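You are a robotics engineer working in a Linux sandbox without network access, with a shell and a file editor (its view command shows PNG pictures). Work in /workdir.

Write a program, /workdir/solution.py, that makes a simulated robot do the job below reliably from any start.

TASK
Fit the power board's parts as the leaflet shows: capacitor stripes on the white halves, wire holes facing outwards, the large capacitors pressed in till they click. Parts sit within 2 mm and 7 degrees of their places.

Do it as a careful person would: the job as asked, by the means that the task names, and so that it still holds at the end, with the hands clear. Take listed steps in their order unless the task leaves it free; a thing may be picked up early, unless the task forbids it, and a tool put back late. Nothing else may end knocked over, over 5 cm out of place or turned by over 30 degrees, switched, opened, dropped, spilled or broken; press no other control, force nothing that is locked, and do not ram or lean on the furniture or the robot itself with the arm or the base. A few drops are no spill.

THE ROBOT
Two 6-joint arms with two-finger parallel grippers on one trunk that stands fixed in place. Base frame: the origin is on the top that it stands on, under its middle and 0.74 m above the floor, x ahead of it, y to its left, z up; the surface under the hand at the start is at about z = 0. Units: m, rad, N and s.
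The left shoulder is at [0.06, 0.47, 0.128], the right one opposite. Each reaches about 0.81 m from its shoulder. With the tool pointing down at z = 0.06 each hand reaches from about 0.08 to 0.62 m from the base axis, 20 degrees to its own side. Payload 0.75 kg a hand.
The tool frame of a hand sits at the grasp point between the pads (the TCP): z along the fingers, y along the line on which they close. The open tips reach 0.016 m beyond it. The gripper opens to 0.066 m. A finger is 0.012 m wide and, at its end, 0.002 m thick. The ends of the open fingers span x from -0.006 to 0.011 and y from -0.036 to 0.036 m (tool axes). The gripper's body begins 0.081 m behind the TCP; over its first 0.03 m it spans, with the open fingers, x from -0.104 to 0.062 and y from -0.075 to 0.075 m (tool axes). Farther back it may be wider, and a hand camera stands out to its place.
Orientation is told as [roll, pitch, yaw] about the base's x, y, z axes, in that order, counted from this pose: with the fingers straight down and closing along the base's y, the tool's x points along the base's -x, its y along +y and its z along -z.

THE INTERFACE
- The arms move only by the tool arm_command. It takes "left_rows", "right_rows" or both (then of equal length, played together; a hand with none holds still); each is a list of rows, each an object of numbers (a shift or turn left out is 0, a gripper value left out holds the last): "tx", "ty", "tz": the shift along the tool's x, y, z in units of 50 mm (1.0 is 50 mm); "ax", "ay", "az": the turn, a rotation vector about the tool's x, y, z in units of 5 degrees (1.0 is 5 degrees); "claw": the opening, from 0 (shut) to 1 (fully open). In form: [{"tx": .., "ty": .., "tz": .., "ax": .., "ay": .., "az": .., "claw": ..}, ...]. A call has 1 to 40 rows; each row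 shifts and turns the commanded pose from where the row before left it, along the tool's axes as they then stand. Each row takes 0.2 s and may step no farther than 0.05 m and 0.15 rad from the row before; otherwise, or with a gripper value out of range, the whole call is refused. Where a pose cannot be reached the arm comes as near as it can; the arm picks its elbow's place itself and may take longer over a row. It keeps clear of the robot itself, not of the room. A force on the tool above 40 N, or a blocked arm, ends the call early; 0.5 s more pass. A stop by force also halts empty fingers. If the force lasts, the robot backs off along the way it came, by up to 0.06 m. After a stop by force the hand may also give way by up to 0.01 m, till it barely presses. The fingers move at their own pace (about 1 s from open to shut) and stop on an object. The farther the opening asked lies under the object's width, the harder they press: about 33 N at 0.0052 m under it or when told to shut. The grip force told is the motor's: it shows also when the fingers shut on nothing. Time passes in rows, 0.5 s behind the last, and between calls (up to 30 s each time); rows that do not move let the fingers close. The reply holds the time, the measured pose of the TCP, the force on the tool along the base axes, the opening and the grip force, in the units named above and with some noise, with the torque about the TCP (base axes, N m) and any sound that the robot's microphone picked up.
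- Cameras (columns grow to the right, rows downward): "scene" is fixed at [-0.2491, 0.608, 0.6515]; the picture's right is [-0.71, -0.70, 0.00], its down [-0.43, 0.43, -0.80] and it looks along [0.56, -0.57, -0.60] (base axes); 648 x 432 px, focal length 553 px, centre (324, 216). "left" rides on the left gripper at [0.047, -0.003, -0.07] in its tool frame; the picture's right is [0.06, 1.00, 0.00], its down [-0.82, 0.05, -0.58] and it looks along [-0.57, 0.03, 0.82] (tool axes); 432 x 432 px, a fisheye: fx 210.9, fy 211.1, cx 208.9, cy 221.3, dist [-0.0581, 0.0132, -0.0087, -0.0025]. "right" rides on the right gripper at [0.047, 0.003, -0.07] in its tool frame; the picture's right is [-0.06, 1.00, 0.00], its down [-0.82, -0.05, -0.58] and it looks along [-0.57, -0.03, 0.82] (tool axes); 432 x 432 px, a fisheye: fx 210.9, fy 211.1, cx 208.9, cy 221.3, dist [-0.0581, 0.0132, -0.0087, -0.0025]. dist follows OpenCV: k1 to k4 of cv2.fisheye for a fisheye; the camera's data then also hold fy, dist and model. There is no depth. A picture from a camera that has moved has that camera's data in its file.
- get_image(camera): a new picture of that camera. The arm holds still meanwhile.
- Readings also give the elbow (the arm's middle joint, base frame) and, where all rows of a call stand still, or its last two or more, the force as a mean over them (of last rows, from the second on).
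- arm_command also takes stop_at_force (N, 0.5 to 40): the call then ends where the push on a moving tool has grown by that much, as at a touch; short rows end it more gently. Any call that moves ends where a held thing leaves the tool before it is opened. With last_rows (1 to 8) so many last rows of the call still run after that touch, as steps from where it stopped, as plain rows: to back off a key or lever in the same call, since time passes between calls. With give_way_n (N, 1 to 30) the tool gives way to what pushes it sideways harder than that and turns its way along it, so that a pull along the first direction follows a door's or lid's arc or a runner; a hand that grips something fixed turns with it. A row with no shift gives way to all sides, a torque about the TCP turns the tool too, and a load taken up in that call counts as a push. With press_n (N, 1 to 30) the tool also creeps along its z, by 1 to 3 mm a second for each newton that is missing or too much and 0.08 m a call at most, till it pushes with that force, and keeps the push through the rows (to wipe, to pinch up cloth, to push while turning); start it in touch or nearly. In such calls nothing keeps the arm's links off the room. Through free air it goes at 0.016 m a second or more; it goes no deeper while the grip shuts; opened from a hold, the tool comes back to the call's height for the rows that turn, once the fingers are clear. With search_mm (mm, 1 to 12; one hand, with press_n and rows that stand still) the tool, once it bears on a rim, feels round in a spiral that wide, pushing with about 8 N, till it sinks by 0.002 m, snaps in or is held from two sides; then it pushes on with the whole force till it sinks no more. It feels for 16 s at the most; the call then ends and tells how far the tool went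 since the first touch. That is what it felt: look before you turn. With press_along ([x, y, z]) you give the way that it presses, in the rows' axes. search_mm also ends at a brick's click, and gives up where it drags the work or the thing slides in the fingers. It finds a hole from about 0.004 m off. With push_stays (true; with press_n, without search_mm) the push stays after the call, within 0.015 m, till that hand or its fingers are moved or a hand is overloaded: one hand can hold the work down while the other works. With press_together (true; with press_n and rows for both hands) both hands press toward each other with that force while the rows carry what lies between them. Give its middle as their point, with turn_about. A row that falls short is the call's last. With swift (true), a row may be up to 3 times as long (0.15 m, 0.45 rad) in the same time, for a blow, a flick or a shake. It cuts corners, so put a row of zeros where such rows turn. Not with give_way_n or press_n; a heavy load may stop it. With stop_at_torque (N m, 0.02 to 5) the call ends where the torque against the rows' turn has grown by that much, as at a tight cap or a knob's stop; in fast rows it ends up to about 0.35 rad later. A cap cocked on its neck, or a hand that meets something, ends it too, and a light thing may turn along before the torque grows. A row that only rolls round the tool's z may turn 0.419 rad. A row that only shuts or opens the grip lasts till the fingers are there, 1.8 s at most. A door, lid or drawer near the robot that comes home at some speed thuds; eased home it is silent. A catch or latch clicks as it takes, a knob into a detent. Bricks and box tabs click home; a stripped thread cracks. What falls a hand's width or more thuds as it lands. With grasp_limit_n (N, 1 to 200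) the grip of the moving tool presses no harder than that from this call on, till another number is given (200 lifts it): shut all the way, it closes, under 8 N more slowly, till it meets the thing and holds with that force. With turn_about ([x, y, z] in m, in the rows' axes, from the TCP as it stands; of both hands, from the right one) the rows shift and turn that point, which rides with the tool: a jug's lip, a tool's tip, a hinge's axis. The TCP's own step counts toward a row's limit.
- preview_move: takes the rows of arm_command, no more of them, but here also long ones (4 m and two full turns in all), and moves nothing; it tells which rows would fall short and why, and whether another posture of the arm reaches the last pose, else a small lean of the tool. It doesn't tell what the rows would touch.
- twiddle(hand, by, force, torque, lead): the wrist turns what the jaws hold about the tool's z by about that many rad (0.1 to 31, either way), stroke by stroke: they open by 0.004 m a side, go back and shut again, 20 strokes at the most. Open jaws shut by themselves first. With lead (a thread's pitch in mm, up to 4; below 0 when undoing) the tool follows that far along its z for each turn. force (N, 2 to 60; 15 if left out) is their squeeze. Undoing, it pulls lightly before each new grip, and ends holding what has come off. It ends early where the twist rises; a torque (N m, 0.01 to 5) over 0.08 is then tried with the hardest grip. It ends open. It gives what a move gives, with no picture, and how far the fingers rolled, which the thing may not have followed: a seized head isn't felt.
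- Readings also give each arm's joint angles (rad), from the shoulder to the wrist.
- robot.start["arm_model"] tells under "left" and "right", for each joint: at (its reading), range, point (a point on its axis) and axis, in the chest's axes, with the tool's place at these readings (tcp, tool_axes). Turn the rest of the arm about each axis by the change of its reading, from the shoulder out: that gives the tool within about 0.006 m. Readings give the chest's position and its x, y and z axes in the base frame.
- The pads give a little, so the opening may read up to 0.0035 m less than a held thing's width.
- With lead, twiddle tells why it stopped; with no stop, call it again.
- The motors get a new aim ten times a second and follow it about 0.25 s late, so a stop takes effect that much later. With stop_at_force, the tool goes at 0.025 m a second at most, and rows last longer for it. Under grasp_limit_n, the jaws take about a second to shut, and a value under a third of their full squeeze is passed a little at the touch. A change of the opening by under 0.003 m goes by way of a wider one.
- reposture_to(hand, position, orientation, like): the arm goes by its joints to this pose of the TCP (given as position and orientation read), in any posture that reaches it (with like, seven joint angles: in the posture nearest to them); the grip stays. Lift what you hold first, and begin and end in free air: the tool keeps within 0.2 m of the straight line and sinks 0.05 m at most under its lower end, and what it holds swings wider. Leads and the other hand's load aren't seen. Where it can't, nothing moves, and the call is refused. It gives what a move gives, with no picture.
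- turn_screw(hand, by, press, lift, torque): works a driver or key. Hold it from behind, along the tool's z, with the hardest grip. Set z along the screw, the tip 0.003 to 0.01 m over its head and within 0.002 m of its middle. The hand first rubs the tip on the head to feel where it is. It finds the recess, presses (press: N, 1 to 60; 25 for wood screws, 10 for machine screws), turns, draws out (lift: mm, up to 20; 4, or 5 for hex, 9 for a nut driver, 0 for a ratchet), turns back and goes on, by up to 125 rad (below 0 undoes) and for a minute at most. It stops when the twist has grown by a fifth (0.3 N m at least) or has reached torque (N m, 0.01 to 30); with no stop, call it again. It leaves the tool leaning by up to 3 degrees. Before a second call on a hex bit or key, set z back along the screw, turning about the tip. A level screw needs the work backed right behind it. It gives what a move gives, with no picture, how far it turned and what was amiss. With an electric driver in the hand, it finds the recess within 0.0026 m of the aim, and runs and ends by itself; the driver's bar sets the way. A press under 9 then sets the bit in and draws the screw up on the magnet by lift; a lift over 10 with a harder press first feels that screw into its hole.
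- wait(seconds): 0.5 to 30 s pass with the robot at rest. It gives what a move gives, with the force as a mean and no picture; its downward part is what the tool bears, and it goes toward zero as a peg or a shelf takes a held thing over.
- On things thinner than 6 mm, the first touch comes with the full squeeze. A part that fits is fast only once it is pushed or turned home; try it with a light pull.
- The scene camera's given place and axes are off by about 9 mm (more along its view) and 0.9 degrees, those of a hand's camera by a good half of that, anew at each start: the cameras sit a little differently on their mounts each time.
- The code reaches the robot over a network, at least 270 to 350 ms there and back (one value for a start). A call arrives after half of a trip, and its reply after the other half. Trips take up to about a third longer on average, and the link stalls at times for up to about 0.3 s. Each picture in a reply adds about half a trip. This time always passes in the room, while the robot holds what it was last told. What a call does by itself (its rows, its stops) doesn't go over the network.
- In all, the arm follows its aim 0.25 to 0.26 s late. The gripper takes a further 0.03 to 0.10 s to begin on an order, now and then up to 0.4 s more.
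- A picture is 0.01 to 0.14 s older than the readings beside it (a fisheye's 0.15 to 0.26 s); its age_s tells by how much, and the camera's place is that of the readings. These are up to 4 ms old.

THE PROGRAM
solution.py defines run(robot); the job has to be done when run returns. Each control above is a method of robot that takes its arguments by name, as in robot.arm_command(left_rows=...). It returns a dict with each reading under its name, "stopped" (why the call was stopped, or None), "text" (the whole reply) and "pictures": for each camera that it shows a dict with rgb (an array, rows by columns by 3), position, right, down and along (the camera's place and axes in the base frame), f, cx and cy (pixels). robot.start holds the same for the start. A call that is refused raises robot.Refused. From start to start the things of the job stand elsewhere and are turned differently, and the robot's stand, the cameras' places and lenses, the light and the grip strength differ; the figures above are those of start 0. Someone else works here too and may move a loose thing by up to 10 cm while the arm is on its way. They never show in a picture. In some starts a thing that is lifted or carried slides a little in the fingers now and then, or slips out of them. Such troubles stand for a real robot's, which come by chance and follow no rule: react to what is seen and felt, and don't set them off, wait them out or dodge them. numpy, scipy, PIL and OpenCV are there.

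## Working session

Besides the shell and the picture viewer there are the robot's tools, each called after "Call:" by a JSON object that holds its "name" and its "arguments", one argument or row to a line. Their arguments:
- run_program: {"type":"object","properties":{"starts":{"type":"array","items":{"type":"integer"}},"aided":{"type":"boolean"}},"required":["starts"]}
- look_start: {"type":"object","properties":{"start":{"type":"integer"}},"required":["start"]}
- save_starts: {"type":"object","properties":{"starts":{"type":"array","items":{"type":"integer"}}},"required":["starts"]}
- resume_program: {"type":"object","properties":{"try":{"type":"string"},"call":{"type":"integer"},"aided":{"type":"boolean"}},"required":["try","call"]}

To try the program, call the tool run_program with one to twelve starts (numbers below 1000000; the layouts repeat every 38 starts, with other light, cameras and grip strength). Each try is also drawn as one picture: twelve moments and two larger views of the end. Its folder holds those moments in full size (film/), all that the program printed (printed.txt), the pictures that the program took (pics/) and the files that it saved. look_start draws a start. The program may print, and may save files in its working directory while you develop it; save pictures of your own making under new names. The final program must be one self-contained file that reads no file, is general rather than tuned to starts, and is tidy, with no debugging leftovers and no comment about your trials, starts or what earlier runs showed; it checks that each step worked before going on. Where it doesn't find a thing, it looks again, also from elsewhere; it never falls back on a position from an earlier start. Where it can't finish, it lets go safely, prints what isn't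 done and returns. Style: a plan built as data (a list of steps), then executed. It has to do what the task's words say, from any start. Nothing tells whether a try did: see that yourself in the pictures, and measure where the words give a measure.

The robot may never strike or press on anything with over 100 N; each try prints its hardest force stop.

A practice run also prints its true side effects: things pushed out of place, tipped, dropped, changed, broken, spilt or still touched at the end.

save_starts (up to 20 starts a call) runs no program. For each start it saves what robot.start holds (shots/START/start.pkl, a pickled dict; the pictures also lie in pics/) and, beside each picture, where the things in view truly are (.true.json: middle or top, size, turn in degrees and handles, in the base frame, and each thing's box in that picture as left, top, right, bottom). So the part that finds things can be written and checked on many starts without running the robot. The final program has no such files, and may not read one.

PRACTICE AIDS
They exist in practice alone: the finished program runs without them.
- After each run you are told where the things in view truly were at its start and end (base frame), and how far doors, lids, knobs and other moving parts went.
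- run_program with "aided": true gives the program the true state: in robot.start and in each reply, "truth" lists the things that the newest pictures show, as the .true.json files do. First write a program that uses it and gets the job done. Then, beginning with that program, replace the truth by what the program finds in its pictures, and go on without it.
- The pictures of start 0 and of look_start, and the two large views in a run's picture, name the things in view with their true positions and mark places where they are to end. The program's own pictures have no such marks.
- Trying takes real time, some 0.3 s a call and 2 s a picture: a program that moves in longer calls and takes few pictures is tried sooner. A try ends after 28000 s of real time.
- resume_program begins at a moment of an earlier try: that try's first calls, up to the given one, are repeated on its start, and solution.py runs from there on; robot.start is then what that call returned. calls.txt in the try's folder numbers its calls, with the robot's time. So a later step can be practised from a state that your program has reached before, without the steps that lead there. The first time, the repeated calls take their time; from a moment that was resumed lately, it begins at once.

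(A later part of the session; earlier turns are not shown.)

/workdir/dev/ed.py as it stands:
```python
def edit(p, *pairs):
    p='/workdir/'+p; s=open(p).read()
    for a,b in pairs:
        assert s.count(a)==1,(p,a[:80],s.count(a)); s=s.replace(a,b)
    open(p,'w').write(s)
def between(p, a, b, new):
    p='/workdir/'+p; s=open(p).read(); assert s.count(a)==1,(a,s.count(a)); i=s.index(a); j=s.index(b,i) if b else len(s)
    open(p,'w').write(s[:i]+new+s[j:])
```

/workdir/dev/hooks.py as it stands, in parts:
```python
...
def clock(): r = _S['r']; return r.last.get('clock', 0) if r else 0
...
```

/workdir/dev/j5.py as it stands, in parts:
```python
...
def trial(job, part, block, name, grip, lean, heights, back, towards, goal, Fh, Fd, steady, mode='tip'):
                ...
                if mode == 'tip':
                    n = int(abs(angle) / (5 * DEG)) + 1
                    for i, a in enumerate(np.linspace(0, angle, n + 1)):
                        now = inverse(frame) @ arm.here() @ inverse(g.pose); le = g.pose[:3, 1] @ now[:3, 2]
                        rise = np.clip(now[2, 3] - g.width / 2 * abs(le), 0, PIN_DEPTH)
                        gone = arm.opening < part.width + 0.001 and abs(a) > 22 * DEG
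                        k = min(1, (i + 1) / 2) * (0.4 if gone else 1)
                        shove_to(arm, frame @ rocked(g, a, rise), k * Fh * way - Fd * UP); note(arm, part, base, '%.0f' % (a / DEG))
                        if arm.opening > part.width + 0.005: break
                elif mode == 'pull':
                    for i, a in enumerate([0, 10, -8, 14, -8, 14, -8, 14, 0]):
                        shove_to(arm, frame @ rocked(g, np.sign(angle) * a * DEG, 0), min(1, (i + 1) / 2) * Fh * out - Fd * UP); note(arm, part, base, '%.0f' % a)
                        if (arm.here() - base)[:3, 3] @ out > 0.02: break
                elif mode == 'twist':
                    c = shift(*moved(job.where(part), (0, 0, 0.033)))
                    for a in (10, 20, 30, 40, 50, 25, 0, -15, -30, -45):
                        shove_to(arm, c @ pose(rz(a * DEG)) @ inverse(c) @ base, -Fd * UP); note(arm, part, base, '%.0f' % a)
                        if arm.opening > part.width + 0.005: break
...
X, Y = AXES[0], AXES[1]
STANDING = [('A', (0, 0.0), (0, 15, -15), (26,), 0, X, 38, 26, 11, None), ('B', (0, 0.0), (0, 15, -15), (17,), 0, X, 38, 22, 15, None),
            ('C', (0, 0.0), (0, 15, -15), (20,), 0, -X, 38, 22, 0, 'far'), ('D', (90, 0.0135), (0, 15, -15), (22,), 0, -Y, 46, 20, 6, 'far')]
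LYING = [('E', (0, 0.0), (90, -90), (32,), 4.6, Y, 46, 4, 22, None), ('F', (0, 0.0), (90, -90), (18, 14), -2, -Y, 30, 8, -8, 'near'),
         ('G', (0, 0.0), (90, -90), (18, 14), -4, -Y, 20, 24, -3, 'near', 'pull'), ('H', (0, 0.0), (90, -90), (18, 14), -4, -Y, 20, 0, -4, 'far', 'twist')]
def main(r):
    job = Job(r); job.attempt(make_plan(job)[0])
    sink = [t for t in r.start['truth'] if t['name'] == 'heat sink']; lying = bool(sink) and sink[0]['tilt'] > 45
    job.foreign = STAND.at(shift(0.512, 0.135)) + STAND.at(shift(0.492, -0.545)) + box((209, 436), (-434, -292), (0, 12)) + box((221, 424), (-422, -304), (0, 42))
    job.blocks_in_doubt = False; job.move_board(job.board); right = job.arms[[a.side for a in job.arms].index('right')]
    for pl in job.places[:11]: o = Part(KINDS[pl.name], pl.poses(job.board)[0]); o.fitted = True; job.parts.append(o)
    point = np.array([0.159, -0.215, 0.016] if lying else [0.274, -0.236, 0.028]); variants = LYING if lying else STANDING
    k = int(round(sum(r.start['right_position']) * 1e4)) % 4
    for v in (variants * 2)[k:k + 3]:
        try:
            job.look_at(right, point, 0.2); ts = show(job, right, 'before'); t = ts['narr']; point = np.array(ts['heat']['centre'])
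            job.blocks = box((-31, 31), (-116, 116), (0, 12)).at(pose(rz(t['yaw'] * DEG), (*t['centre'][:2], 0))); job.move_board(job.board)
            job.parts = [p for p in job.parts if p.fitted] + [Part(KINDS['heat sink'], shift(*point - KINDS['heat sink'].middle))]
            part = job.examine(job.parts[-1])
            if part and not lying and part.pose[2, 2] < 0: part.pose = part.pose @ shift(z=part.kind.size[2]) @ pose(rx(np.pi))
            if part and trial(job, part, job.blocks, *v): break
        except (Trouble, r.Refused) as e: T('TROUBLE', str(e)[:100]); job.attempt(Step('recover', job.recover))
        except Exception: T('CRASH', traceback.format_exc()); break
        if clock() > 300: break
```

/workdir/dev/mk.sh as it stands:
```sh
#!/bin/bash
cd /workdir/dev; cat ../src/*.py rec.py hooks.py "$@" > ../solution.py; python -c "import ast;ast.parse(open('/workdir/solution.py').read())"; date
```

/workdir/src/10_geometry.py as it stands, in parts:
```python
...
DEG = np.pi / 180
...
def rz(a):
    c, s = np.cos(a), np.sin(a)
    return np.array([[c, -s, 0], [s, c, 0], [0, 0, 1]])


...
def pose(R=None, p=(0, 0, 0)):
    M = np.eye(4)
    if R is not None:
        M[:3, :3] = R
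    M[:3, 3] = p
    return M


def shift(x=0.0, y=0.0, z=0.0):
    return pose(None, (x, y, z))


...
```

Call:
{"name": "run_program", "arguments": {
  "starts": [4,80,118,156,23,61,99,175],
  "aided": true
}}

```text
start 4: the program ran to its end; ended at 170 s after 79 calls; force stops 0; side effects: none; picture: runs/033_start4/film.png
truly, at the start (base frame, m): buzzer middle [0.46, 0.012, 0.01], turned 163.0 degrees; film capacitor middle [0.24, 0.324, 0.019], turned 78.0 degrees; screw terminal middle [0.422, -0.026, 0.006], turned -170.0 degrees; screw terminal middle [0.0, 0.168, 0.006], turned -65.0 degrees; choke middle [0.39, 0.117, 0.014], turned -165.0 degrees; small capacitor middle [0.139, -0.144, 0.008], turned 64.0 degrees; small capacitor middle [0.483, 0.223, 0.008], turned -125.0 degrees; power relay middle [0.43, -0.136, 0.016], turned 53.0 degrees; power relay middle [0.125, 0.122, 0.016], turned 1.0 degrees; power relay middle [0.244, 0.424, 0.016], turned -107.0 degrees; transformer middle [0.338, 0.425, 0.017], turned 74.0 degrees; heat sink middle [0.274, -0.236, 0.028], turned 6.0 degrees; large capacitor middle [0.462, 0.387, 0.013], turned 36.0 degrees; large capacitor middle [0.37, 0.33, 0.03], turned 26.0 degrees; clock module middle [0.409, -0.411, 0.017], turned -90.0 degrees; control knob middle [0.351, -0.387, 0.022], turned -90.0 degrees
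truly, at the end (base frame, m): buzzer middle [0.46, 0.012, 0.01], turned 163.0 degrees; film capacitor middle [0.24, 0.324, 0.019], turned 78.0 degrees; screw terminal middle [0.422, -0.026, 0.006], turned -170.0 degrees; screw terminal middle [0.0, 0.168, 0.006], turned -65.0 degrees; choke middle [0.39, 0.117, 0.014], turned -165.0 degrees; small capacitor middle [0.139, -0.144, 0.008], turned 64.0 degrees; small capacitor middle [0.483, 0.223, 0.008], turned -125.0 degrees; power relay middle [0.43, -0.136, 0.016], turned 53.0 degrees; power relay middle [0.125, 0.122, 0.016], turned 1.0 degrees; power relay middle [0.244, 0.424, 0.016], turned -107.0 degrees; transformer middle [0.338, 0.425, 0.017], turned 74.0 degrees; heat sink middle [0.275, -0.245, 0.028], turned 2.0 degrees; large capacitor middle [0.462, 0.387, 0.013], turned 36.0 degrees; large capacitor middle [0.37, 0.33, 0.03], turned 26.0 degrees; spacer middle [0.24, -0.321, 0.025], turned -92.0 degrees; thumb nut middle [0.298, -0.322, 0.021], turned -91.0 degrees

start 80: the program ran to its end; ended at 119 s after 47 calls; force stops 0; side effects: none; picture: runs/033_start80/film.png
truly, at the start (base frame, m): buzzer middle [0.46, 0.012, 0.01], turned 163.0 degrees; film capacitor middle [0.24, 0.324, 0.019], turned 78.0 degrees; screw terminal middle [0.422, -0.026, 0.006], turned -170.0 degrees; screw terminal middle [0.0, 0.168, 0.006], turned -65.0 degrees; choke middle [0.39, 0.117, 0.014], turned -165.0 degrees; small capacitor middle [0.139, -0.144, 0.008], turned 64.0 degrees; small capacitor middle [0.483, 0.223, 0.008], turned -125.0 degrees; power relay middle [0.43, -0.136, 0.016], turned 53.0 degrees; power relay middle [0.125, 0.122, 0.016], turned 1.0 degrees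; power relay middle [0.244, 0.424, 0.016], turned -107.0 degrees; transformer middle [0.338, 0.425, 0.017], turned 74.0 degrees; heat sink middle [0.274, -0.236, 0.028], turned 6.0 degrees; large capacitor middle [0.462, 0.387, 0.013], turned 36.0 degrees; large capacitor middle [0.37, 0.33, 0.03], turned 26.0 degrees; clock module middle [0.409, -0.411, 0.017], turned -90.0 degrees; control knob middle [0.351, -0.387, 0.022], turned -90.0 degrees
truly, at the end (base frame, m): buzzer middle [0.46, 0.012, 0.01], turned 163.0 degrees; film capacitor middle [0.24, 0.324, 0.019], turned 78.0 degrees; screw terminal middle [0.422, -0.026, 0.006], turned -170.0 degrees; screw terminal middle [0.0, 0.168, 0.006], turned -65.0 degrees; choke middle [0.39, 0.117, 0.014], turned -165.0 degrees; small capacitor middle [0.139, -0.144, 0.008], turned 64.0 degrees; small capacitor middle [0.483, 0.223, 0.008], turned -125.0 degrees; power relay middle [0.43, -0.136, 0.016], turned 53.0 degrees; power relay middle [0.125, 0.122, 0.016], turned 1.0 degrees; power relay middle [0.244, 0.424, 0.016], turned -107.0 degrees; transformer middle [0.338, 0.425, 0.017], turned 74.0 degrees; heat sink middle [0.274, -0.236, 0.028], turned 6.0 degrees; large capacitor middle [0.462, 0.387, 0.013], turned 36.0 degrees; large capacitor middle [0.37, 0.33, 0.03], turned 26.0 degrees; thumb nut middle [0.293, -0.315, 0.021], turned -90.0 degrees; spacer middle [0.235, -0.315, 0.025], turned -90.0 degrees

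start 118: the program ran to its end; ended at 119 s after 47 calls; force stops 0; side effects: none; picture: runs/033_start118/film.png
truly, at the start (base frame, m): buzzer middle [0.46, 0.012, 0.01], turned 163.0 degrees; film capacitor middle [0.24, 0.324, 0.019], turned 78.0 degrees; screw terminal middle [0.422, -0.026, 0.006], turned -170.0 degrees; screw terminal middle [0.0, 0.168, 0.006], turned -65.0 degrees; choke middle [0.39, 0.117, 0.014], turned -165.0 degrees; small capacitor middle [0.139, -0.144, 0.008], turned 64.0 degrees; small capacitor middle [0.483, 0.223, 0.008], turned -125.0 degrees; power relay middle [0.43, -0.136, 0.016], turned 53.0 degrees; power relay middle [0.125, 0.122, 0.016], turned 1.0 degrees; power relay middle [0.244, 0.424, 0.016], turned -107.0 degrees; transformer middle [0.338, 0.425, 0.017], turned 74.0 degrees; heat sink middle [0.274, -0.236, 0.028], turned 6.0 degrees; large capacitor middle [0.462, 0.387, 0.013], turned 36.0 degrees; large capacitor middle [0.37, 0.33, 0.03], turned 26.0 degrees; clock module middle [0.409, -0.411, 0.017], turned -90.0 degrees; control knob middle [0.351, -0.387, 0.022], turned -90.0 degrees
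truly, at the end (base frame, m): buzzer middle [0.46, 0.012, 0.01], turned 163.0 degrees; film capacitor middle [0.24, 0.324, 0.019], turned 78.0 degrees; screw terminal middle [0.422, -0.026, 0.006], turned -170.0 degrees; screw terminal middle [0.0, 0.168, 0.006], turned -65.0 degrees; choke middle [0.39, 0.117, 0.014], turned -165.0 degrees; small capacitor middle [0.139, -0.144, 0.008], turned 64.0 degrees; small capacitor middle [0.483, 0.223, 0.008], turned -125.0 degrees; power relay middle [0.43, -0.136, 0.016], turned 53.0 degrees; power relay middle [0.125, 0.122, 0.016], turned 1.0 degrees; power relay middle [0.244, 0.424, 0.016], turned -107.0 degrees; transformer middle [0.338, 0.425, 0.017], turned 74.0 degrees; heat sink middle [0.274, -0.236, 0.028], turned 6.0 degrees; large capacitor middle [0.462, 0.387, 0.013], turned 36.0 degrees; large capacitor middle [0.37, 0.33, 0.03], turned 26.0 degrees; thumb nut middle [0.293, -0.315, 0.021], turned -90.0 degrees; spacer middle [0.235, -0.315, 0.025], turned -90.0 degrees

start 156: the program ran to its end; ended at 253 s after 116 calls; force stops 1, the hardest at 45 N; side effects: none; picture: runs/033_start156/film.png
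truly, at the start (base frame, m): buzzer middle [0.46, 0.013, 0.01], turned 163.0 degrees; film capacitor middle [0.24, 0.324, 0.019], turned 78.0 degrees; screw terminal middle [0.422, -0.026, 0.006], turned -170.0 degrees; screw terminal middle [-0.001, 0.168, 0.006], turned -65.0 degrees; choke middle [0.39, 0.118, 0.014], turned -165.0 degrees; small capacitor middle [0.139, -0.144, 0.008], turned 64.0 degrees; small capacitor middle [0.483, 0.223, 0.008], turned -125.0 degrees; power relay middle [0.43, -0.136, 0.016], turned 53.0 degrees; power relay middle [0.125, 0.122, 0.016], turned 1.0 degrees; power relay middle [0.243, 0.424, 0.016], turned -107.0 degrees; transformer middle [0.338, 0.425, 0.017], turned 74.0 degrees; heat sink middle [0.274, -0.236, 0.028], turned 6.0 degrees; large capacitor middle [0.462, 0.387, 0.013], turned 36.0 degrees; large capacitor middle [0.37, 0.33, 0.03], turned 26.0 degrees; power board holder middle [0.275, -0.02, 0.014], turned -90.0 degrees; narrow parts block middle [0.344, -0.22, 0.006], turned -84.0 degrees
truly, at the end (base frame, m): buzzer middle [0.46, 0.013, 0.01], turned 163.0 degrees; film capacitor middle [0.24, 0.324, 0.019], turned 78.0 degrees; screw terminal middle [0.422, -0.026, 0.006], turned -170.0 degrees; screw terminal middle [-0.001, 0.168, 0.006], turned -65.0 degrees; choke middle [0.39, 0.118, 0.014], turned -165.0 degrees; small capacitor middle [0.046, -0.118, 0.008], turned 69.0 degrees; power relay middle [0.43, -0.136, 0.016], turned 53.0 degrees; power relay middle [0.125, 0.122, 0.016], turned 1.0 degrees; power relay middle [0.243, 0.424, 0.016], turned -107.0 degrees; transformer middle [0.338, 0.425, 0.017], turned 74.0 degrees; heat sink middle [0.117, -0.194, 0.028], turned -5.0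 degrees; large capacitor middle [0.462, 0.387, 0.013], turned 36.0 degrees; large capacitor middle [0.37, 0.33, 0.03], turned 26.0 degrees; spacer middle [0.243, -0.322, 0.025], turned -92.0 degrees; thumb nut middle [0.301, -0.324, 0.021], turned -92.0 degrees; terminal plug middle [0.358, -0.326, 0.017], turned -92.0 degrees

start 23: the program ran to its end; ended at 317 s after 154 calls; force stops 2, the hardest at 61 N; side effects: none; picture: runs/033_start23/film.png
truly, at the start (base frame, m): buzzer middle [0.473, -0.056, 0.01], turned 1.0 degrees; film capacitor middle [0.151, 0.218, 0.006], turned -115.0 degrees; screw terminal middle [0.286, 0.406, 0.006], turned 126.0 degrees; choke middle [0.227, 0.133, 0.01], turned 177.0 degrees; small capacitor middle [0.161, -0.063, 0.008], turned -104.0 degrees; small capacitor middle [0.101, 0.186, 0.008], turned 46.0 degrees; power relay middle [0.451, -0.203, 0.016], turned 98.0 degrees; power relay middle [0.171, 0.112, 0.016], turned 177.0 degrees; power relay middle [0.58, 0.255, 0.016], turned 0.0 degrees; transformer middle [0.471, 0.265, 0.019], turned -101.0 degrees; heat sink middle [0.159, -0.215, 0.016], turned 92.0 degrees; large capacitor middle [0.315, 0.396, 0.012], turned 121.0 degrees; large capacitor middle [0.428, 0.055, 0.013], turned 125.0 degrees; power board holder middle [0.275, -0.02, 0.014], turned -90.0 degrees; narrow parts block middle [0.287, -0.192, 0.006], turned -88.0 degrees; wide parts block middle [0.332, 0.258, 0.006], turned -90.0 degrees
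truly, at the end (base frame, m): buzzer middle [0.473, -0.056, 0.01], turned 1.0 degrees; film capacitor middle [0.151, 0.218, 0.006], turned -115.0 degrees; screw terminal middle [0.476, 0.183, 0.006], turned -101.0 degrees; screw terminal middle [0.286, 0.406, 0.006], turned 126.0 degrees; choke middle [0.227, 0.133, 0.01], turned 177.0 degrees; small capacitor middle [0.161, -0.063, 0.008], turned -104.0 degrees; small capacitor middle [0.101, 0.186, 0.008], turned 46.0 degrees; power relay middle [0.451, -0.203, 0.016], turned 98.0 degrees; power relay middle [0.171, 0.112, 0.016], turned 177.0 degrees; power relay middle [0.58, 0.255, 0.016], turned 0.0 degrees; transformer middle [0.471, 0.265, 0.019], turned -101.0 degrees; heat sink middle [0.156, -0.251, 0.015], turned 98.0 degrees; large capacitor middle [0.315, 0.396, 0.012], turned 121.0 degrees; large capacitor middle [0.428, 0.055, 0.013], turned 125.0 degrees; spacer middle [0.235, -0.315, 0.025], turned -90.0 degrees; narrow parts block middle [0.281, -0.214, 0.006], turned -82.0 degrees

start 61: the program ran to its end; ended at 237 s after 104 calls; force stops 1, the hardest at 40 N; side effects: none; picture: runs/033_start61/film.png
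truly, at the start (base frame, m): buzzer middle [0.473, -0.057, 0.01], turned 1.0 degrees; film capacitor middle [0.151, 0.218, 0.006], turned -115.0 degrees; screw terminal middle [0.476, 0.182, 0.006], turned -101.0 degrees; screw terminal middle [0.286, 0.406, 0.006], turned 126.0 degrees; choke middle [0.227, 0.133, 0.01], turned 177.0 degrees; small capacitor middle [0.161, -0.063, 0.008], turned -104.0 degrees; small capacitor middle [0.101, 0.186, 0.008], turned 46.0 degrees; power relay middle [0.451, -0.203, 0.016], turned 98.0 degrees; power relay middle [0.171, 0.112, 0.016], turned 177.0 degrees; power relay middle [0.58, 0.255, 0.016], turned 0.0 degrees; transformer middle [0.471, 0.265, 0.019], turned -101.0 degrees; heat sink middle [0.159, -0.215, 0.016], turned 92.0 degrees; large capacitor middle [0.315, 0.396, 0.012], turned 121.0 degrees; large capacitor middle [0.428, 0.055, 0.013], turned 125.0 degrees; clock module middle [0.409, -0.411, 0.017], turned -90.0 degrees; control knob middle [0.351, -0.387, 0.022], turned -90.0 degrees
truly, at the end (base frame, m): buzzer middle [0.473, -0.057, 0.01], turned 1.0 degrees; film capacitor middle [0.151, 0.218, 0.006], turned -115.0 degrees; screw terminal middle [0.476, 0.182, 0.006], turned -101.0 degrees; screw terminal middle [0.286, 0.406, 0.006], turned 126.0 degrees; choke middle [0.227, 0.133, 0.01], turned 177.0 degrees; small capacitor middle [0.161, -0.063, 0.008], turned -104.0 degrees; small capacitor middle [0.101, 0.186, 0.008], turned 46.0 degrees; power relay middle [0.451, -0.203, 0.016], turned 98.0 degrees; power relay middle [0.171, 0.112, 0.016], turned 177.0 degrees; power relay middle [0.58, 0.255, 0.016], turned 0.0 degrees; transformer middle [0.471, 0.265, 0.019], turned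 -101.0 degrees; heat sink middle [0.159, -0.235, 0.016], turned 98.0 degrees; large capacitor middle [0.315, 0.396, 0.012], turned 121.0 degrees; large capacitor middle [0.428, 0.055, 0.013], turned 125.0 degrees; spacer middle [0.235, -0.315, 0.025], turned -90.0 degrees; spacer middle [0.235, -0.363, 0.025], turned -90.0 degrees

start 99: the program ran to its end; ended at 121 s after 47 calls; force stops 0; side effects: none; picture: runs/033_start99/film.png
truly, at the start (base frame, m): buzzer middle [0.473, -0.057, 0.01], turned 1.0 degrees; film capacitor middle [0.151, 0.218, 0.006], turned -115.0 degrees; screw terminal middle [0.476, 0.182, 0.006], turned -101.0 degrees; screw terminal middle [0.286, 0.406, 0.006], turned 126.0 degrees; choke middle [0.227, 0.133, 0.01], turned 177.0 degrees; small capacitor middle [0.161, -0.063, 0.008], turned -104.0 degrees; small capacitor middle [0.101, 0.186, 0.008], turned 46.0 degrees; power relay middle [0.451, -0.203, 0.016], turned 98.0 degrees; power relay middle [0.171, 0.112, 0.016], turned 177.0 degrees; power relay middle [0.58, 0.255, 0.016], turned 0.0 degrees; transformer middle [0.471, 0.265, 0.019], turned -101.0 degrees; heat sink middle [0.159, -0.215, 0.016], turned 92.0 degrees; large capacitor middle [0.315, 0.396, 0.012], turned 121.0 degrees; large capacitor middle [0.428, 0.055, 0.013], turned 125.0 degrees; clock module middle [0.409, -0.411, 0.017], turned -90.0 degrees; control knob middle [0.351, -0.387, 0.022], turned -90.0 degrees
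truly, at the end (base frame, m): buzzer middle [0.473, -0.057, 0.01], turned 1.0 degrees; film capacitor middle [0.151, 0.218, 0.006], turned -115.0 degrees; screw terminal middle [0.476, 0.182, 0.006], turned -101.0 degrees; screw terminal middle [0.286, 0.406, 0.006], turned 126.0 degrees; choke middle [0.227, 0.133, 0.01], turned 177.0 degrees; small capacitor middle [0.161, -0.063, 0.008], turned -104.0 degrees; small capacitor middle [0.101, 0.186, 0.008], turned 46.0 degrees; power relay middle [0.451, -0.203, 0.016], turned 98.0 degrees; power relay middle [0.171, 0.112, 0.016], turned 177.0 degrees; power relay middle [0.58, 0.255, 0.016], turned 0.0 degrees; transformer middle [0.471, 0.265, 0.019], turned -101.0 degrees; heat sink middle [0.159, -0.215, 0.016], turned 92.0 degrees; large capacitor middle [0.315, 0.396, 0.012], turned 121.0 degrees; large capacitor middle [0.428, 0.055, 0.013], turned 125.0 degrees; spacer middle [0.235, -0.315, 0.025], turned -90.0 degrees; thumb nut middle [0.293, -0.315, 0.021], turned -90.0 degrees

start 175: the program ran to its end; ended at 118 s after 47 calls; force stops 0; side effects: none; picture: runs/033_start175/film.png
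truly, at the start (base frame, m): buzzer middle [0.473, -0.057, 0.01], turned 1.0 degrees; film capacitor middle [0.151, 0.218, 0.006], turned -115.0 degrees; screw terminal middle [0.476, 0.182, 0.006], turned -101.0 degrees; screw terminal middle [0.286, 0.406, 0.006], turned 126.0 degrees; choke middle [0.227, 0.133, 0.01], turned 177.0 degrees; small capacitor middle [0.161, -0.063, 0.008], turned -104.0 degrees; small capacitor middle [0.101, 0.186, 0.008], turned 46.0 degrees; power relay middle [0.451, -0.203, 0.016], turned 98.0 degrees; power relay middle [0.171, 0.112, 0.016], turned 177.0 degrees; power relay middle [0.58, 0.255, 0.016], turned 0.0 degrees; transformer middle [0.471, 0.265, 0.019], turned -101.0 degrees; heat sink middle [0.159, -0.215, 0.016], turned 92.0 degrees; large capacitor middle [0.315, 0.396, 0.012], turned 121.0 degrees; large capacitor middle [0.428, 0.055, 0.013], turned 125.0 degrees; clock module middle [0.409, -0.411, 0.017], turned -90.0 degrees; control knob middle [0.351, -0.387, 0.022], turned -90.0 degrees
truly, at the end (base frame, m): buzzer middle [0.473, -0.057, 0.01], turned 1.0 degrees; film capacitor middle [0.151, 0.218, 0.006], turned -115.0 degrees; screw terminal middle [0.476, 0.182, 0.006], turned -101.0 degrees; screw terminal middle [0.286, 0.406, 0.006], turned 126.0 degrees; choke middle [0.227, 0.133, 0.01], turned 177.0 degrees; small capacitor middle [0.161, -0.063, 0.008], turned -104.0 degrees; small capacitor middle [0.101, 0.186, 0.008], turned 46.0 degrees; power relay middle [0.451, -0.203, 0.016], turned 98.0 degrees; power relay middle [0.171, 0.112, 0.016], turned 177.0 degrees; power relay middle [0.58, 0.255, 0.016], turned 0.0 degrees; transformer middle [0.471, 0.265, 0.019], turned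 -101.0 degrees; heat sink middle [0.159, -0.215, 0.016], turned 92.0 degrees; large capacitor middle [0.315, 0.396, 0.012], turned 121.0 degrees; large capacitor middle [0.428, 0.055, 0.013], turned 125.0 degrees; spacer middle [0.235, -0.315, 0.025], turned -90.0 degrees; thumb nut middle [0.293, -0.315, 0.021], turned -90.0 degrees
```

```bash
cd /workdir; for s in 4 80 156 23 61 99; do echo "=== $s"; grep -v -E "STOPPED|support|calibr|== find|spot|end cpu" runs/033_start$s/trace.txt | cut -c1-170; done
```

```text
=== 4
 116  before heat [ 274. -236.   28.] y6 t0 narr [ 343. -220.    6.] y-84 t0
 123  examined heat sink 1.00 -> heat sink [ 276. -236.   31.] t0 foot 5.8 0.49 true [ 274. -236.   28.] t0
 123  #### VARIANT B
 136  closed r(0,0,h17) width 34.8/34.8
 138    0 rot [ 0. -3.  0.] d [16.2 -8.4 -1.7] w-0.2 F [-1.  2.  1.] M0.98
 139    5 rot [-1. -5. -0.] d [ 57.6 -28.8  -1.2] w-0.2 F [-1. -3. -3.] M0.36
 141    10 rot [-2. -1. -1.] d [ 66.4 -33.2  -1.1] w-0.2 F [-1. -4. -2.] M0.30
 143    14 rot [-2.  3. -2.] d [ 74.4 -35.6  -0.9] w0.0 F [-1. -2.  0.] M0.73
 145    19 rot [-3.  7. -3.] d [ 79.7 -38.3  -1.2] w0.8 F [-2. -7. 12.] M1.05
 148    24 rot [-3. 16. -2.] d [ 49.9 -17.8  -1.8] w6.0 F [ 0. -1.  4.] M1.33
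 148  stroke heat [ 319. -252.   28.] y-1 t0
 157  free False 0.16/0.21/0.41 block [(15, 5), (23, 8)] opening 41.1 39.8
 162  tip 0 True at 1 z-7.6 w 5.5 1.9 0.8 0.0 F 24 4 4 4 M1.40
 162  RESULT B False
 168  before heat [ 275. -245.   28.] y2 t0
 168  CRASH Traceback (most recent call last):
  File "solution.py", line 3256, in main
    job.look_at(right, point, 0.2); ts = show(job, right, 'before'); t = ts['narr']; point = np.array(ts['heat']['centre'])
                                                                         ~~^^^^^^^^
KeyError: 'narr'

=== 80
 117  before heat [ 274. -236.   28.] y6 t0
 117  CRASH Traceback (most recent call last):
  File "solution.py", line 3256, in main
    job.look_at(right, point, 0.2); ts = show(job, right, 'before'); t = ts['narr']; point = np.array(ts['heat']['centre'])
                                                                         ~~^^^^^^^^
KeyError: 'narr'

=== 156
 118  before heat [ 274. -236.   28.] y6 t0 narr [ 344. -220.    6.] y-84 t0
 125  examined heat sink 1.00 -> heat sink [ 277. -235.   31.] t180 foot 11.7 0.30 true [ 274. -236.   28.] t0
 125  #### VARIANT B
 143  closed r(0,0,h17) width 34.8/34.8
 144    0 rot [-2. -2.  1.] d [13.2 -6.8 -3.3] w0.4 F [-6.  0. -0.] M0.59
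 145    -5 rot [-3. -4. -0.] d [ 60.1 -30.6  -1.8] w0.2 F [-4. -2. -4.] M0.19
 147    -10 rot [-4. -1. -2.] d [ 71.1 -36.4  -1.1] w0.2 F [ 1. -2.  1.] M0.09
 150    -14 rot [-4.  3. -3.] d [ 77.8 -40.1  -1.2] w0.4 F [ 0. -3.  2.] M0.47
 152    -19 rot [-4.  7. -3.] d [ 82.5 -42.7  -2.2] w1.5 F [-1. -6.  9.] M0.71
 155    -24 rot [-5. 11. -3.] d [ 82.4 -39.4  -4.6] w3.0 F [ 1. -2.  1.] M0.81
 157    -28 rot [-5. 15. -4.] d [ 92.7 -45.9  -3.7] w5.5 F [ 8. -3.  8.] M1.06
 157  stroke heat [ 363. -270.   28.] y-1 t0
 167  free False -0.02/0.30/0.62 block [(12, 3), (20, 7)] opening 40.0 39.6
 174  tip 0 None at -4 z-8.3 w 4.8 -31.1 -34.8 -34.8 -34.8 F 32 5 -0 0 4 M1.21
 174  RESULT B False
 179  TROUBLE the heat sink slipped out of the fingers
 179  == recover cpu 13
 185  before heat [ 264. -217.   28.] y-20 t0 narr [ 337. -234.    6.] y-110 t0
 192  examined heat sink 1.00 -> heat sink [ 267. -217.   31.] t0 foot 5.8 0.43 true [ 264. -217.   28.] t0
 192  #### VARIANT C
 210  closed r(0,0,h20) width 35.0/34.8
 214    0 rot [ 2.  4. -0.] d [-31.1  20.    0.1] w0.2 F [ 1. -2. -0.] M0.26
 215    5 rot [2. 7. 0.] d [-88.1  37.6  -4.5] w1.3 F [-0.  5.  3.] M0.27
 218    10 rot [1. 3. 1.] d [-97.3  42.   -5.8] w0.2 F [-3.  6. -0.] M0.50
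 221    14 rot [-1. -1.  1.] d [-103.4   37.7  -10.2] w0.0 F [-7. -0.  7.] M0.40
 224    19 rot [-2. -6.  1.] d [-111.6   41.1   -9.4] w1.1 F [-11.  -1.  10.] M0.83
 227    24 rot [ -2. -10.   1.] d [-115.1   44.1   -7.9] w2.4 F [-17.   0.  24.] M1.81
 230    28 rot [ -2. -14.   2.] d [-127.4   49.2   -6.1] w4.6 F [-17.   0.  26.] M1.63
 234  trouble the right arm was stopped: stopped in row 4 (right hand): the force on the tool passed its
 234  stroke heat [ 133. -179.   30.] y-22 t3 narr [ 205. -199.   13.] y-112 t3
 241  RESULT C False
 246  TROUBLE the right arm was stopped: stopped in row 3 (right hand): the held thing left the tool; the commande
 246  == recover cpu 21
 251  before heat [ 117. -194.   28.] y-5 t0
 251  CRASH Traceback (most recent call last):
  File "solution.py", line 3256, in main
    job.look_at(right, point, 0.2); ts = show(job, right, 'before'); t = ts['narr']; point = np.array(ts['heat']['centre'])
                                                                         ~~^^^^^^^^
KeyError: 'narr'

=== 23
 120  before heat [ 159. -215.   16.] y92 t90 narr [ 287. -192.    6.] y-88 t0
 127  examined heat sink 1.00 -> heat sink [ 159. -212.   18.] t89 foot 10.0 0.53 true [ 159. -215.   16.] t90
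 127  #### VARIANT G
 143  closed r(90,0,h14) width 34.0/34.8
 157  touch [ 362.5 -170.2   16. ] F [2.4, -2.9, 4.9]
 160    0 rot [ 1.  3. -3.] d [-3.8  3.1  0.7] w0.7 F [26.  9. -3.] M0.39
 161    10 rot [10.  6. -2.] d [-32.2   0.9   2.4] w1.0 F [25.  8. -5.] M0.48
 161  stroke heat [ 134. -213.   18.] y90 t91 narr [ 263. -193.    7.] y-90 t0
 164    up rot [10.  7. -3.] d [-32.5   2.   11. ] w0.7 F [-1. -1. -8.] M0.09
 164  pulled heat [ 134. -211.   27.] y90 t94 narr [ 263. -192.   11.] y-90 t3
 177  free False 0.29/0.53/0.90 block [(14, 4), (19, 6)] opening 34.7 34.7
 180  tip 0 True at 6 z-3.9 w 0.7 0.0 F 3 16 M0.33
 180  RESULT G False
 191  before heat [ 149. -223.   15.] y93 t90 narr [ 276. -195.    6.] y-87 t0
 199  examined heat sink 1.00 -> heat sink [ 149. -220.   15.] t89 foot 7.0 0.66 true [ 149. -223.   15.] t90
 199  #### VARIANT H
 220  closed r(90,0,h14) width 33.7/34.8
 233  touch [ 374.2 -170.6   15.6] F [-4.4, 6.6, 6.5]
 236    10 rot [0. 1. 4.] d [ 1.3 -3.9 -0. ] w0.3 F [ 0.  5. -6.] M0.78
 238    20 rot [-0.  1. 11.] d [ 4.7 -8.7  0. ] w2.0 F [ 0.  4. -4.] M1.15
 239    30 rot [-0.  1. 19.] d [  8.3 -13.1  -0.2] w4.0 F [ 4.  2. -4.] M1.38
 241    40 rot [-0.  1. 27.] d [ 11.9 -17.    0.1] w7.1 F [ 4.  1. -5.] M1.81
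 241  stroke heat [ 154. -241.   15.] y100 t91 narr [ 278. -202.    6.] y-81 t0
 244    up rot [-0.  2. 21.] d [ 11.4 -18.6   7.8] w5.1 F [-2. -2. -8.] M0.47
 244  pulled heat [ 155. -242.   23.] y99 t92 narr [ 279. -202.   10.] y-81 t2
 257  free False 0.32/0.73/0.92 block [(12, 3), (18, 6)] opening 37.7 35.7
 262  tip 0 True at -9 z-2.2 w 1.7 -0.4 -0.7 -0.7 F 4 4 -2 10 M0.37
 262  RESULT H False
 269  before heat [ 157. -250.   15.] y98 t90 narr [ 282. -213.    6.] y-82 t0
 281  examined heat sink 1.00 -> heat sink [ 158. -247.   16.] t90 foot 10.0 0.42 true [ 157. -250.   15.] t90
 281  #### VARIANT E
 296  closed r(90,0,h32) width 34.3/34.8
 297    0 rot [-1. -2. -0.] d [-0.3  0.2  0. ] w0.0 F [-1. -9. 24.] M1.18
 298    -5 rot [-4. -2. -0.] d [-0.4  2.2  2.4] w0.0 F [ -3. -20.  34.] M1.35
 301  trouble the right arm was stopped: stopped in row 1 (right hand): the force on the tool passed its
 301  stroke heat [ 157. -247.   19.] y98 t90 narr [ 282. -212.    8.] y-82 t4
 310  free False 0.25/0.72/0.94 block [(12, 5), (18, 7)] opening 34.3 34.3
 313  tip 0 True at -0 z1.2 w 0.0 0.0 F 22 6 M0.90
 313  RESULT E False
=== 61
 121  before heat [ 159. -215.   16.] y92 t90 narr [ 287. -192.    6.] y-88 t0
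 128  examined heat sink 1.00 -> heat sink [ 159. -212.   16.] t90 foot 9.5 0.65 true [ 159. -215.   16.] t90
 128  #### VARIANT H
 142  closed r(90,0,h14) width 34.3/34.8
 155  touch [ 383.6 -166.9   12.6] F [-4.0, 6.5, 4.6]
 158    10 rot [0. 0. 5.] d [ 2.1 -3.4  0.3] w0.5 F [ 3.  4. -7.] M0.64
 160    20 rot [-0.  1. 13.] d [ 1.1 -6.3  0.3] w2.7 F [-0.  3. -6.] M0.93
 161    30 rot [-0.  1. 22.] d [ 1.1 -8.8  0.1] w5.9 F [-2.  3. -4.] M1.16
 161  stroke heat [ 161. -225.   16.] y96 t91 narr [ 287. -195.    6.] y-85 t0
 164    up rot [ 0.  1. 20.] d [ 1.7 -8.9  9.1] w5.1 F [ 0. -0. -9.] M0.30
 164  pulled heat [ 162. -224.   25.] y95 t93 narr [ 288. -194.   10.] y-85 t2
 178  free False -0.03/0.40/0.53 block [(13, 4), (19, 6)] opening 38.9 37.5
 183  tip 0 True at 2 z-3.1 w 2.2 -0.3 -0.3 -0.3 F 3 4 2 5 M0.18
 183  RESULT H False
 190  before heat [ 159. -231.   16.] y97 t91 narr [ 284. -196.    6.] y-83 t0
 197  examined heat sink 1.00 -> heat sink [ 160. -228.   15.] t95 foot 0.9 0.37 true [ 159. -231.   16.] t91
 197  #### VARIANT E
 222  TROUBLE the fingers missed the heat sink
 222  == recover cpu 23
 235  before heat [ 159. -235.   16.] y98 t91
 235  CRASH Traceback (most recent call last):
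  File "solution.py", line 3256, in main
    job.look_at(right, point, 0.2); ts = show(job, right, 'before'); t = ts['narr']; point = np.array(ts['heat']['centre'])
                                                                         ~~^^^^^^^^
KeyError: 'narr'

=== 99
 119  before heat [ 159. -215.   16.] y92 t90
 119  CRASH Traceback (most recent call last):
  File "solution.py", line 3256, in main
    job.look_at(right, point, 0.2); ts = show(job, right, 'before'); t = ts['narr']; point = np.array(ts['heat']['centre'])
                                                                         ~~^^^^^^^^
KeyError: 'narr'
```

```bash
cd /workdir/dev; python - <<'E'
from ed import edit, between
between('dev/j5.py','STANDING = [','LYING = [',"""STANDING = [('C%d/%d' % (h, Fd), (0, 0.0), (0, 15, -15), (h, h + 2), 0, -X, 46, 0.01, Fd, 'far') for h, Fd in ((10, 0), (14, -5), (10, -5), (14, 3))]
""")
edit('dev/j5.py',
("t = ts['narr']; point","t = ts.get('narr') or dict(yaw=ts['heat']['yaw'] - 90, centre=ts['heat']['centre'] + rz(ts['heat']['yaw'] * DEG) @ [0.0713, 0.0086, 0]); point"),
("if arm.opening > part.width + 0.005: break\n                elif mode == 'pull'","if arm.opening > part.width + 0.008: break\n                elif mode == 'pull'"),
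("(variants * 2)[k:k + 3]","(variants * 2)[k:k + 2]"),("clock() > 300","clock() > 200"),
("            if part and not lying and","            if part and not lying: part.pose = shift(z=-0.012 + 0.006) @ part.pose if part.foot > 0.01 and part.pose[2, 2] > 0 else part.pose\n            if part and not lying and"))
E
sed -i 's/for s,R,c,bl,vs in (\(.*STANDING)\),(23.*LYING)):/for s,R,c,bl,vs in (\1,):/' dry7.py; timeout 300 python dry7.py 2>&1 | grep -v RESULT | tail -12; bash mk.sh j5.py
```

```text
#### VARIANT C10/0
tilt 0.0 pad [ 0.276 -0.236  0.022]
1 [(array([ 448., -194.,   21.]), 56)]
#### VARIANT C14/-5
tilt 0.0 pad [ 0.276 -0.236  0.026]
1 [(array([ 448., -194.,   21.]), 56)]
#### VARIANT C10/-5
tilt 0.0 pad [ 0.276 -0.236  0.022]
1 [(array([ 448., -194.,   21.]), 56)]
#### VARIANT C14/3
tilt 0.0 pad [ 0.276 -0.236  0.026]
1 [(array([ 448., -194.,   21.]), 56)]
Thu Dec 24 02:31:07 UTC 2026
```

Call:
{"name": "run_program", "arguments": {
  "starts": [4,80,118,156],
  "aided": true
}}

```text
start 4: the program ran to its end; ended at 255 s after 132 calls; force stops 1, the hardest at 50 N; side effects: none; picture: runs/034_start4/film.png
truly, at the start (base frame, m): buzzer middle [0.46, 0.012, 0.01], turned 163.0 degrees; film capacitor middle [0.24, 0.324, 0.019], turned 78.0 degrees; screw terminal middle [0.422, -0.026, 0.006], turned -170.0 degrees; screw terminal middle [0.0, 0.168, 0.006], turned -65.0 degrees; choke middle [0.39, 0.117, 0.014], turned -165.0 degrees; small capacitor middle [0.139, -0.144, 0.008], turned 64.0 degrees; small capacitor middle [0.483, 0.223, 0.008], turned -125.0 degrees; power relay middle [0.43, -0.136, 0.016], turned 53.0 degrees; power relay middle [0.125, 0.122, 0.016], turned 1.0 degrees; power relay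 middle [0.244, 0.424, 0.016], turned -107.0 degrees; transformer middle [0.338, 0.425, 0.017], turned 74.0 degrees; heat sink middle [0.274, -0.236, 0.028], turned 6.0 degrees; large capacitor middle [0.462, 0.387, 0.013], turned 36.0 degrees; large capacitor middle [0.37, 0.33, 0.03], turned 26.0 degrees; clock module middle [0.409, -0.411, 0.017], turned -90.0 degrees; control knob middle [0.351, -0.387, 0.022], turned -90.0 degrees
truly, at the end (base frame, m): film capacitor middle [0.24, 0.324, 0.019], turned 78.0 degrees; screw terminal middle [0.422, -0.026, 0.006], turned -170.0 degrees; screw terminal middle [0.0, 0.168, 0.006], turned -65.0 degrees; choke middle [0.39, 0.117, 0.014], turned -165.0 degrees; small capacitor middle [0.139, -0.144, 0.008], turned 64.0 degrees; small capacitor middle [0.483, 0.223, 0.008], turned -125.0 degrees; power relay middle [0.413, -0.13, 0.007], turned 57.0 degrees; power relay middle [0.125, 0.122, 0.016], turned 1.0 degrees; power relay middle [0.244, 0.424, 0.016], turned -107.0 degrees; transformer middle [0.338, 0.425, 0.017], turned 74.0 degrees; heat sink middle [0.272, -0.26, 0.028], turned -2.0 degrees; large capacitor middle [0.462, 0.387, 0.013], turned 36.0 degrees; large capacitor middle [0.37, 0.33, 0.03], turned 26.0 degrees; thumb nut middle [0.293, -0.315, 0.021], turned -90.0 degrees; spacer middle [0.235, -0.315, 0.025], turned -90.0 degrees; narrow parts block middle [0.339, -0.253, 0.006], turned -92.0 degrees

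start 80: the program ran to its end; ended at 245 s after 122 calls; force stops 2, the hardest at 48 N; side effects: power sink1 is still touched; picture: runs/034_start80/film.png
truly, at the start (base frame, m): buzzer middle [0.46, 0.012, 0.01], turned 163.0 degrees; film capacitor middle [0.24, 0.324, 0.019], turned 78.0 degrees; screw terminal middle [0.422, -0.026, 0.006], turned -170.0 degrees; screw terminal middle [0.0, 0.168, 0.006], turned -65.0 degrees; choke middle [0.39, 0.117, 0.014], turned -165.0 degrees; small capacitor middle [0.139, -0.144, 0.008], turned 64.0 degrees; small capacitor middle [0.483, 0.223, 0.008], turned -125.0 degrees; power relay middle [0.43, -0.136, 0.016], turned 53.0 degrees; power relay middle [0.125, 0.122, 0.016], turned 1.0 degrees; power relay middle [0.244, 0.424, 0.016], turned -107.0 degrees; transformer middle [0.338, 0.425, 0.017], turned 74.0 degrees; heat sink middle [0.274, -0.236, 0.028], turned 6.0 degrees; large capacitor middle [0.462, 0.387, 0.013], turned 36.0 degrees; large capacitor middle [0.37, 0.33, 0.03], turned 26.0 degrees; clock module middle [0.409, -0.411, 0.017], turned -90.0 degrees; control knob middle [0.351, -0.387, 0.022], turned -90.0 degrees
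truly, at the end (base frame, m): buzzer middle [0.46, 0.012, 0.01], turned 163.0 degrees; film capacitor middle [0.24, 0.324, 0.019], turned 78.0 degrees; screw terminal middle [0.422, -0.026, 0.006], turned -170.0 degrees; screw terminal middle [0.0, 0.168, 0.006], turned -65.0 degrees; choke middle [0.39, 0.117, 0.014], turned -165.0 degrees; small capacitor middle [0.139, -0.144, 0.008], turned 64.0 degrees; small capacitor middle [0.483, 0.223, 0.008], turned -125.0 degrees; power relay middle [0.414, -0.132, 0.007], turned 59.0 degrees; power relay middle [0.125, 0.122, 0.016], turned 1.0 degrees; power relay middle [0.244, 0.424, 0.016], turned -107.0 degrees; transformer middle [0.338, 0.425, 0.017], turned 74.0 degrees; heat sink middle [0.274, -0.242, 0.058], turned -5.0 degrees; large capacitor middle [0.462, 0.387, 0.013], turned 36.0 degrees; large capacitor middle [0.37, 0.33, 0.03], turned 26.0 degrees; narrow parts block middle [0.344, -0.247, 0.066], turned -103.0 degrees; thumb nut middle [0.293, -0.315, 0.021], turned -90.0 degrees

start 118: the program ran to its end; ended at 265 s after 131 calls; force stops 0; side effects: none; picture: runs/034_start118/film.png
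truly, at the start (base frame, m): buzzer middle [0.46, 0.012, 0.01], turned 163.0 degrees; film capacitor middle [0.24, 0.324, 0.019], turned 78.0 degrees; screw terminal middle [0.422, -0.026, 0.006], turned -170.0 degrees; screw terminal middle [0.0, 0.168, 0.006], turned -65.0 degrees; choke middle [0.39, 0.117, 0.014], turned -165.0 degrees; small capacitor middle [0.139, -0.144, 0.008], turned 64.0 degrees; small capacitor middle [0.483, 0.223, 0.008], turned -125.0 degrees; power relay middle [0.43, -0.136, 0.016], turned 53.0 degrees; power relay middle [0.125, 0.122, 0.016], turned 1.0 degrees; power relay middle [0.244, 0.424, 0.016], turned -107.0 degrees; transformer middle [0.338, 0.425, 0.017], turned 74.0 degrees; heat sink middle [0.274, -0.236, 0.028], turned 6.0 degrees; large capacitor middle [0.462, 0.387, 0.013], turned 36.0 degrees; large capacitor middle [0.37, 0.33, 0.03], turned 26.0 degrees; clock module middle [0.409, -0.411, 0.017], turned -90.0 degrees; control knob middle [0.351, -0.387, 0.022], turned -90.0 degrees
truly, at the end (base frame, m): buzzer middle [0.46, 0.012, 0.01], turned 163.0 degrees; film capacitor middle [0.24, 0.324, 0.019], turned 78.0 degrees; screw terminal middle [0.422, -0.026, 0.006], turned -170.0 degrees; screw terminal middle [0.0, 0.168, 0.006], turned -65.0 degrees; choke middle [0.39, 0.117, 0.014], turned -165.0 degrees; small capacitor middle [0.139, -0.144, 0.008], turned 64.0 degrees; small capacitor middle [0.483, 0.223, 0.008], turned -125.0 degrees; power relay middle [0.417, -0.144, 0.007], turned 63.0 degrees; power relay middle [0.125, 0.122, 0.016], turned 1.0 degrees; power relay middle [0.244, 0.424, 0.016], turned -107.0 degrees; transformer middle [0.338, 0.425, 0.017], turned 74.0 degrees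; heat sink middle [0.295, -0.245, 0.028], turned 4.0 degrees; large capacitor middle [0.462, 0.387, 0.013], turned 36.0 degrees; large capacitor middle [0.37, 0.33, 0.03], turned 26.0 degrees; thumb nut middle [0.293, -0.315, 0.021], turned -90.0 degrees; spacer middle [0.235, -0.315, 0.025], turned -90.0 degrees

start 156: the program ran to its end; ended at 259 s after 131 calls; force stops 0; side effects: power kit narrow tipped; picture: runs/034_start156/film.png
truly, at the start (base frame, m): buzzer middle [0.46, 0.013, 0.01], turned 163.0 degrees; film capacitor middle [0.24, 0.324, 0.019], turned 78.0 degrees; screw terminal middle [0.422, -0.026, 0.006], turned -170.0 degrees; screw terminal middle [-0.001, 0.168, 0.006], turned -65.0 degrees; choke middle [0.39, 0.118, 0.014], turned -165.0 degrees; small capacitor middle [0.139, -0.144, 0.008], turned 64.0 degrees; small capacitor middle [0.483, 0.223, 0.008], turned -125.0 degrees; power relay middle [0.43, -0.136, 0.016], turned 53.0 degrees; power relay middle [0.125, 0.122, 0.016], turned 1.0 degrees; power relay middle [0.243, 0.424, 0.016], turned -107.0 degrees; transformer middle [0.338, 0.425, 0.017], turned 74.0 degrees; heat sink middle [0.274, -0.236, 0.028], turned 6.0 degrees; large capacitor middle [0.462, 0.387, 0.013], turned 36.0 degrees; large capacitor middle [0.37, 0.33, 0.03], turned 26.0 degrees; power board holder middle [0.275, -0.02, 0.014], turned -90.0 degrees; narrow parts block middle [0.344, -0.22, 0.006], turned -84.0 degrees
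truly, at the end (base frame, m): buzzer middle [0.46, 0.013, 0.01], turned 163.0 degrees; film capacitor middle [0.24, 0.324, 0.019], turned 78.0 degrees; screw terminal middle [0.422, -0.026, 0.006], turned -170.0 degrees; screw terminal middle [-0.001, 0.168, 0.006], turned -65.0 degrees; choke middle [0.39, 0.118, 0.014], turned -165.0 degrees; small capacitor middle [0.139, -0.144, 0.008], turned 64.0 degrees; small capacitor middle [0.483, 0.223, 0.008], turned -125.0 degrees; power relay middle [0.414, -0.137, 0.007], turned 56.0 degrees; power relay middle [0.125, 0.122, 0.016], turned 1.0 degrees; power relay middle [0.243, 0.424, 0.016], turned -107.0 degrees; transformer middle [0.338, 0.425, 0.017], turned 74.0 degrees; heat sink middle [0.279, -0.274, 0.047], turned -1.0 degrees; large capacitor middle [0.462, 0.387, 0.013], turned 36.0 degrees; large capacitor middle [0.37, 0.33, 0.03], turned 26.0 degrees; spacer middle [0.293, -0.363, 0.025], turned -90.0 degrees; spacer middle [0.235, -0.363, 0.025], turned -90.0 degrees
```

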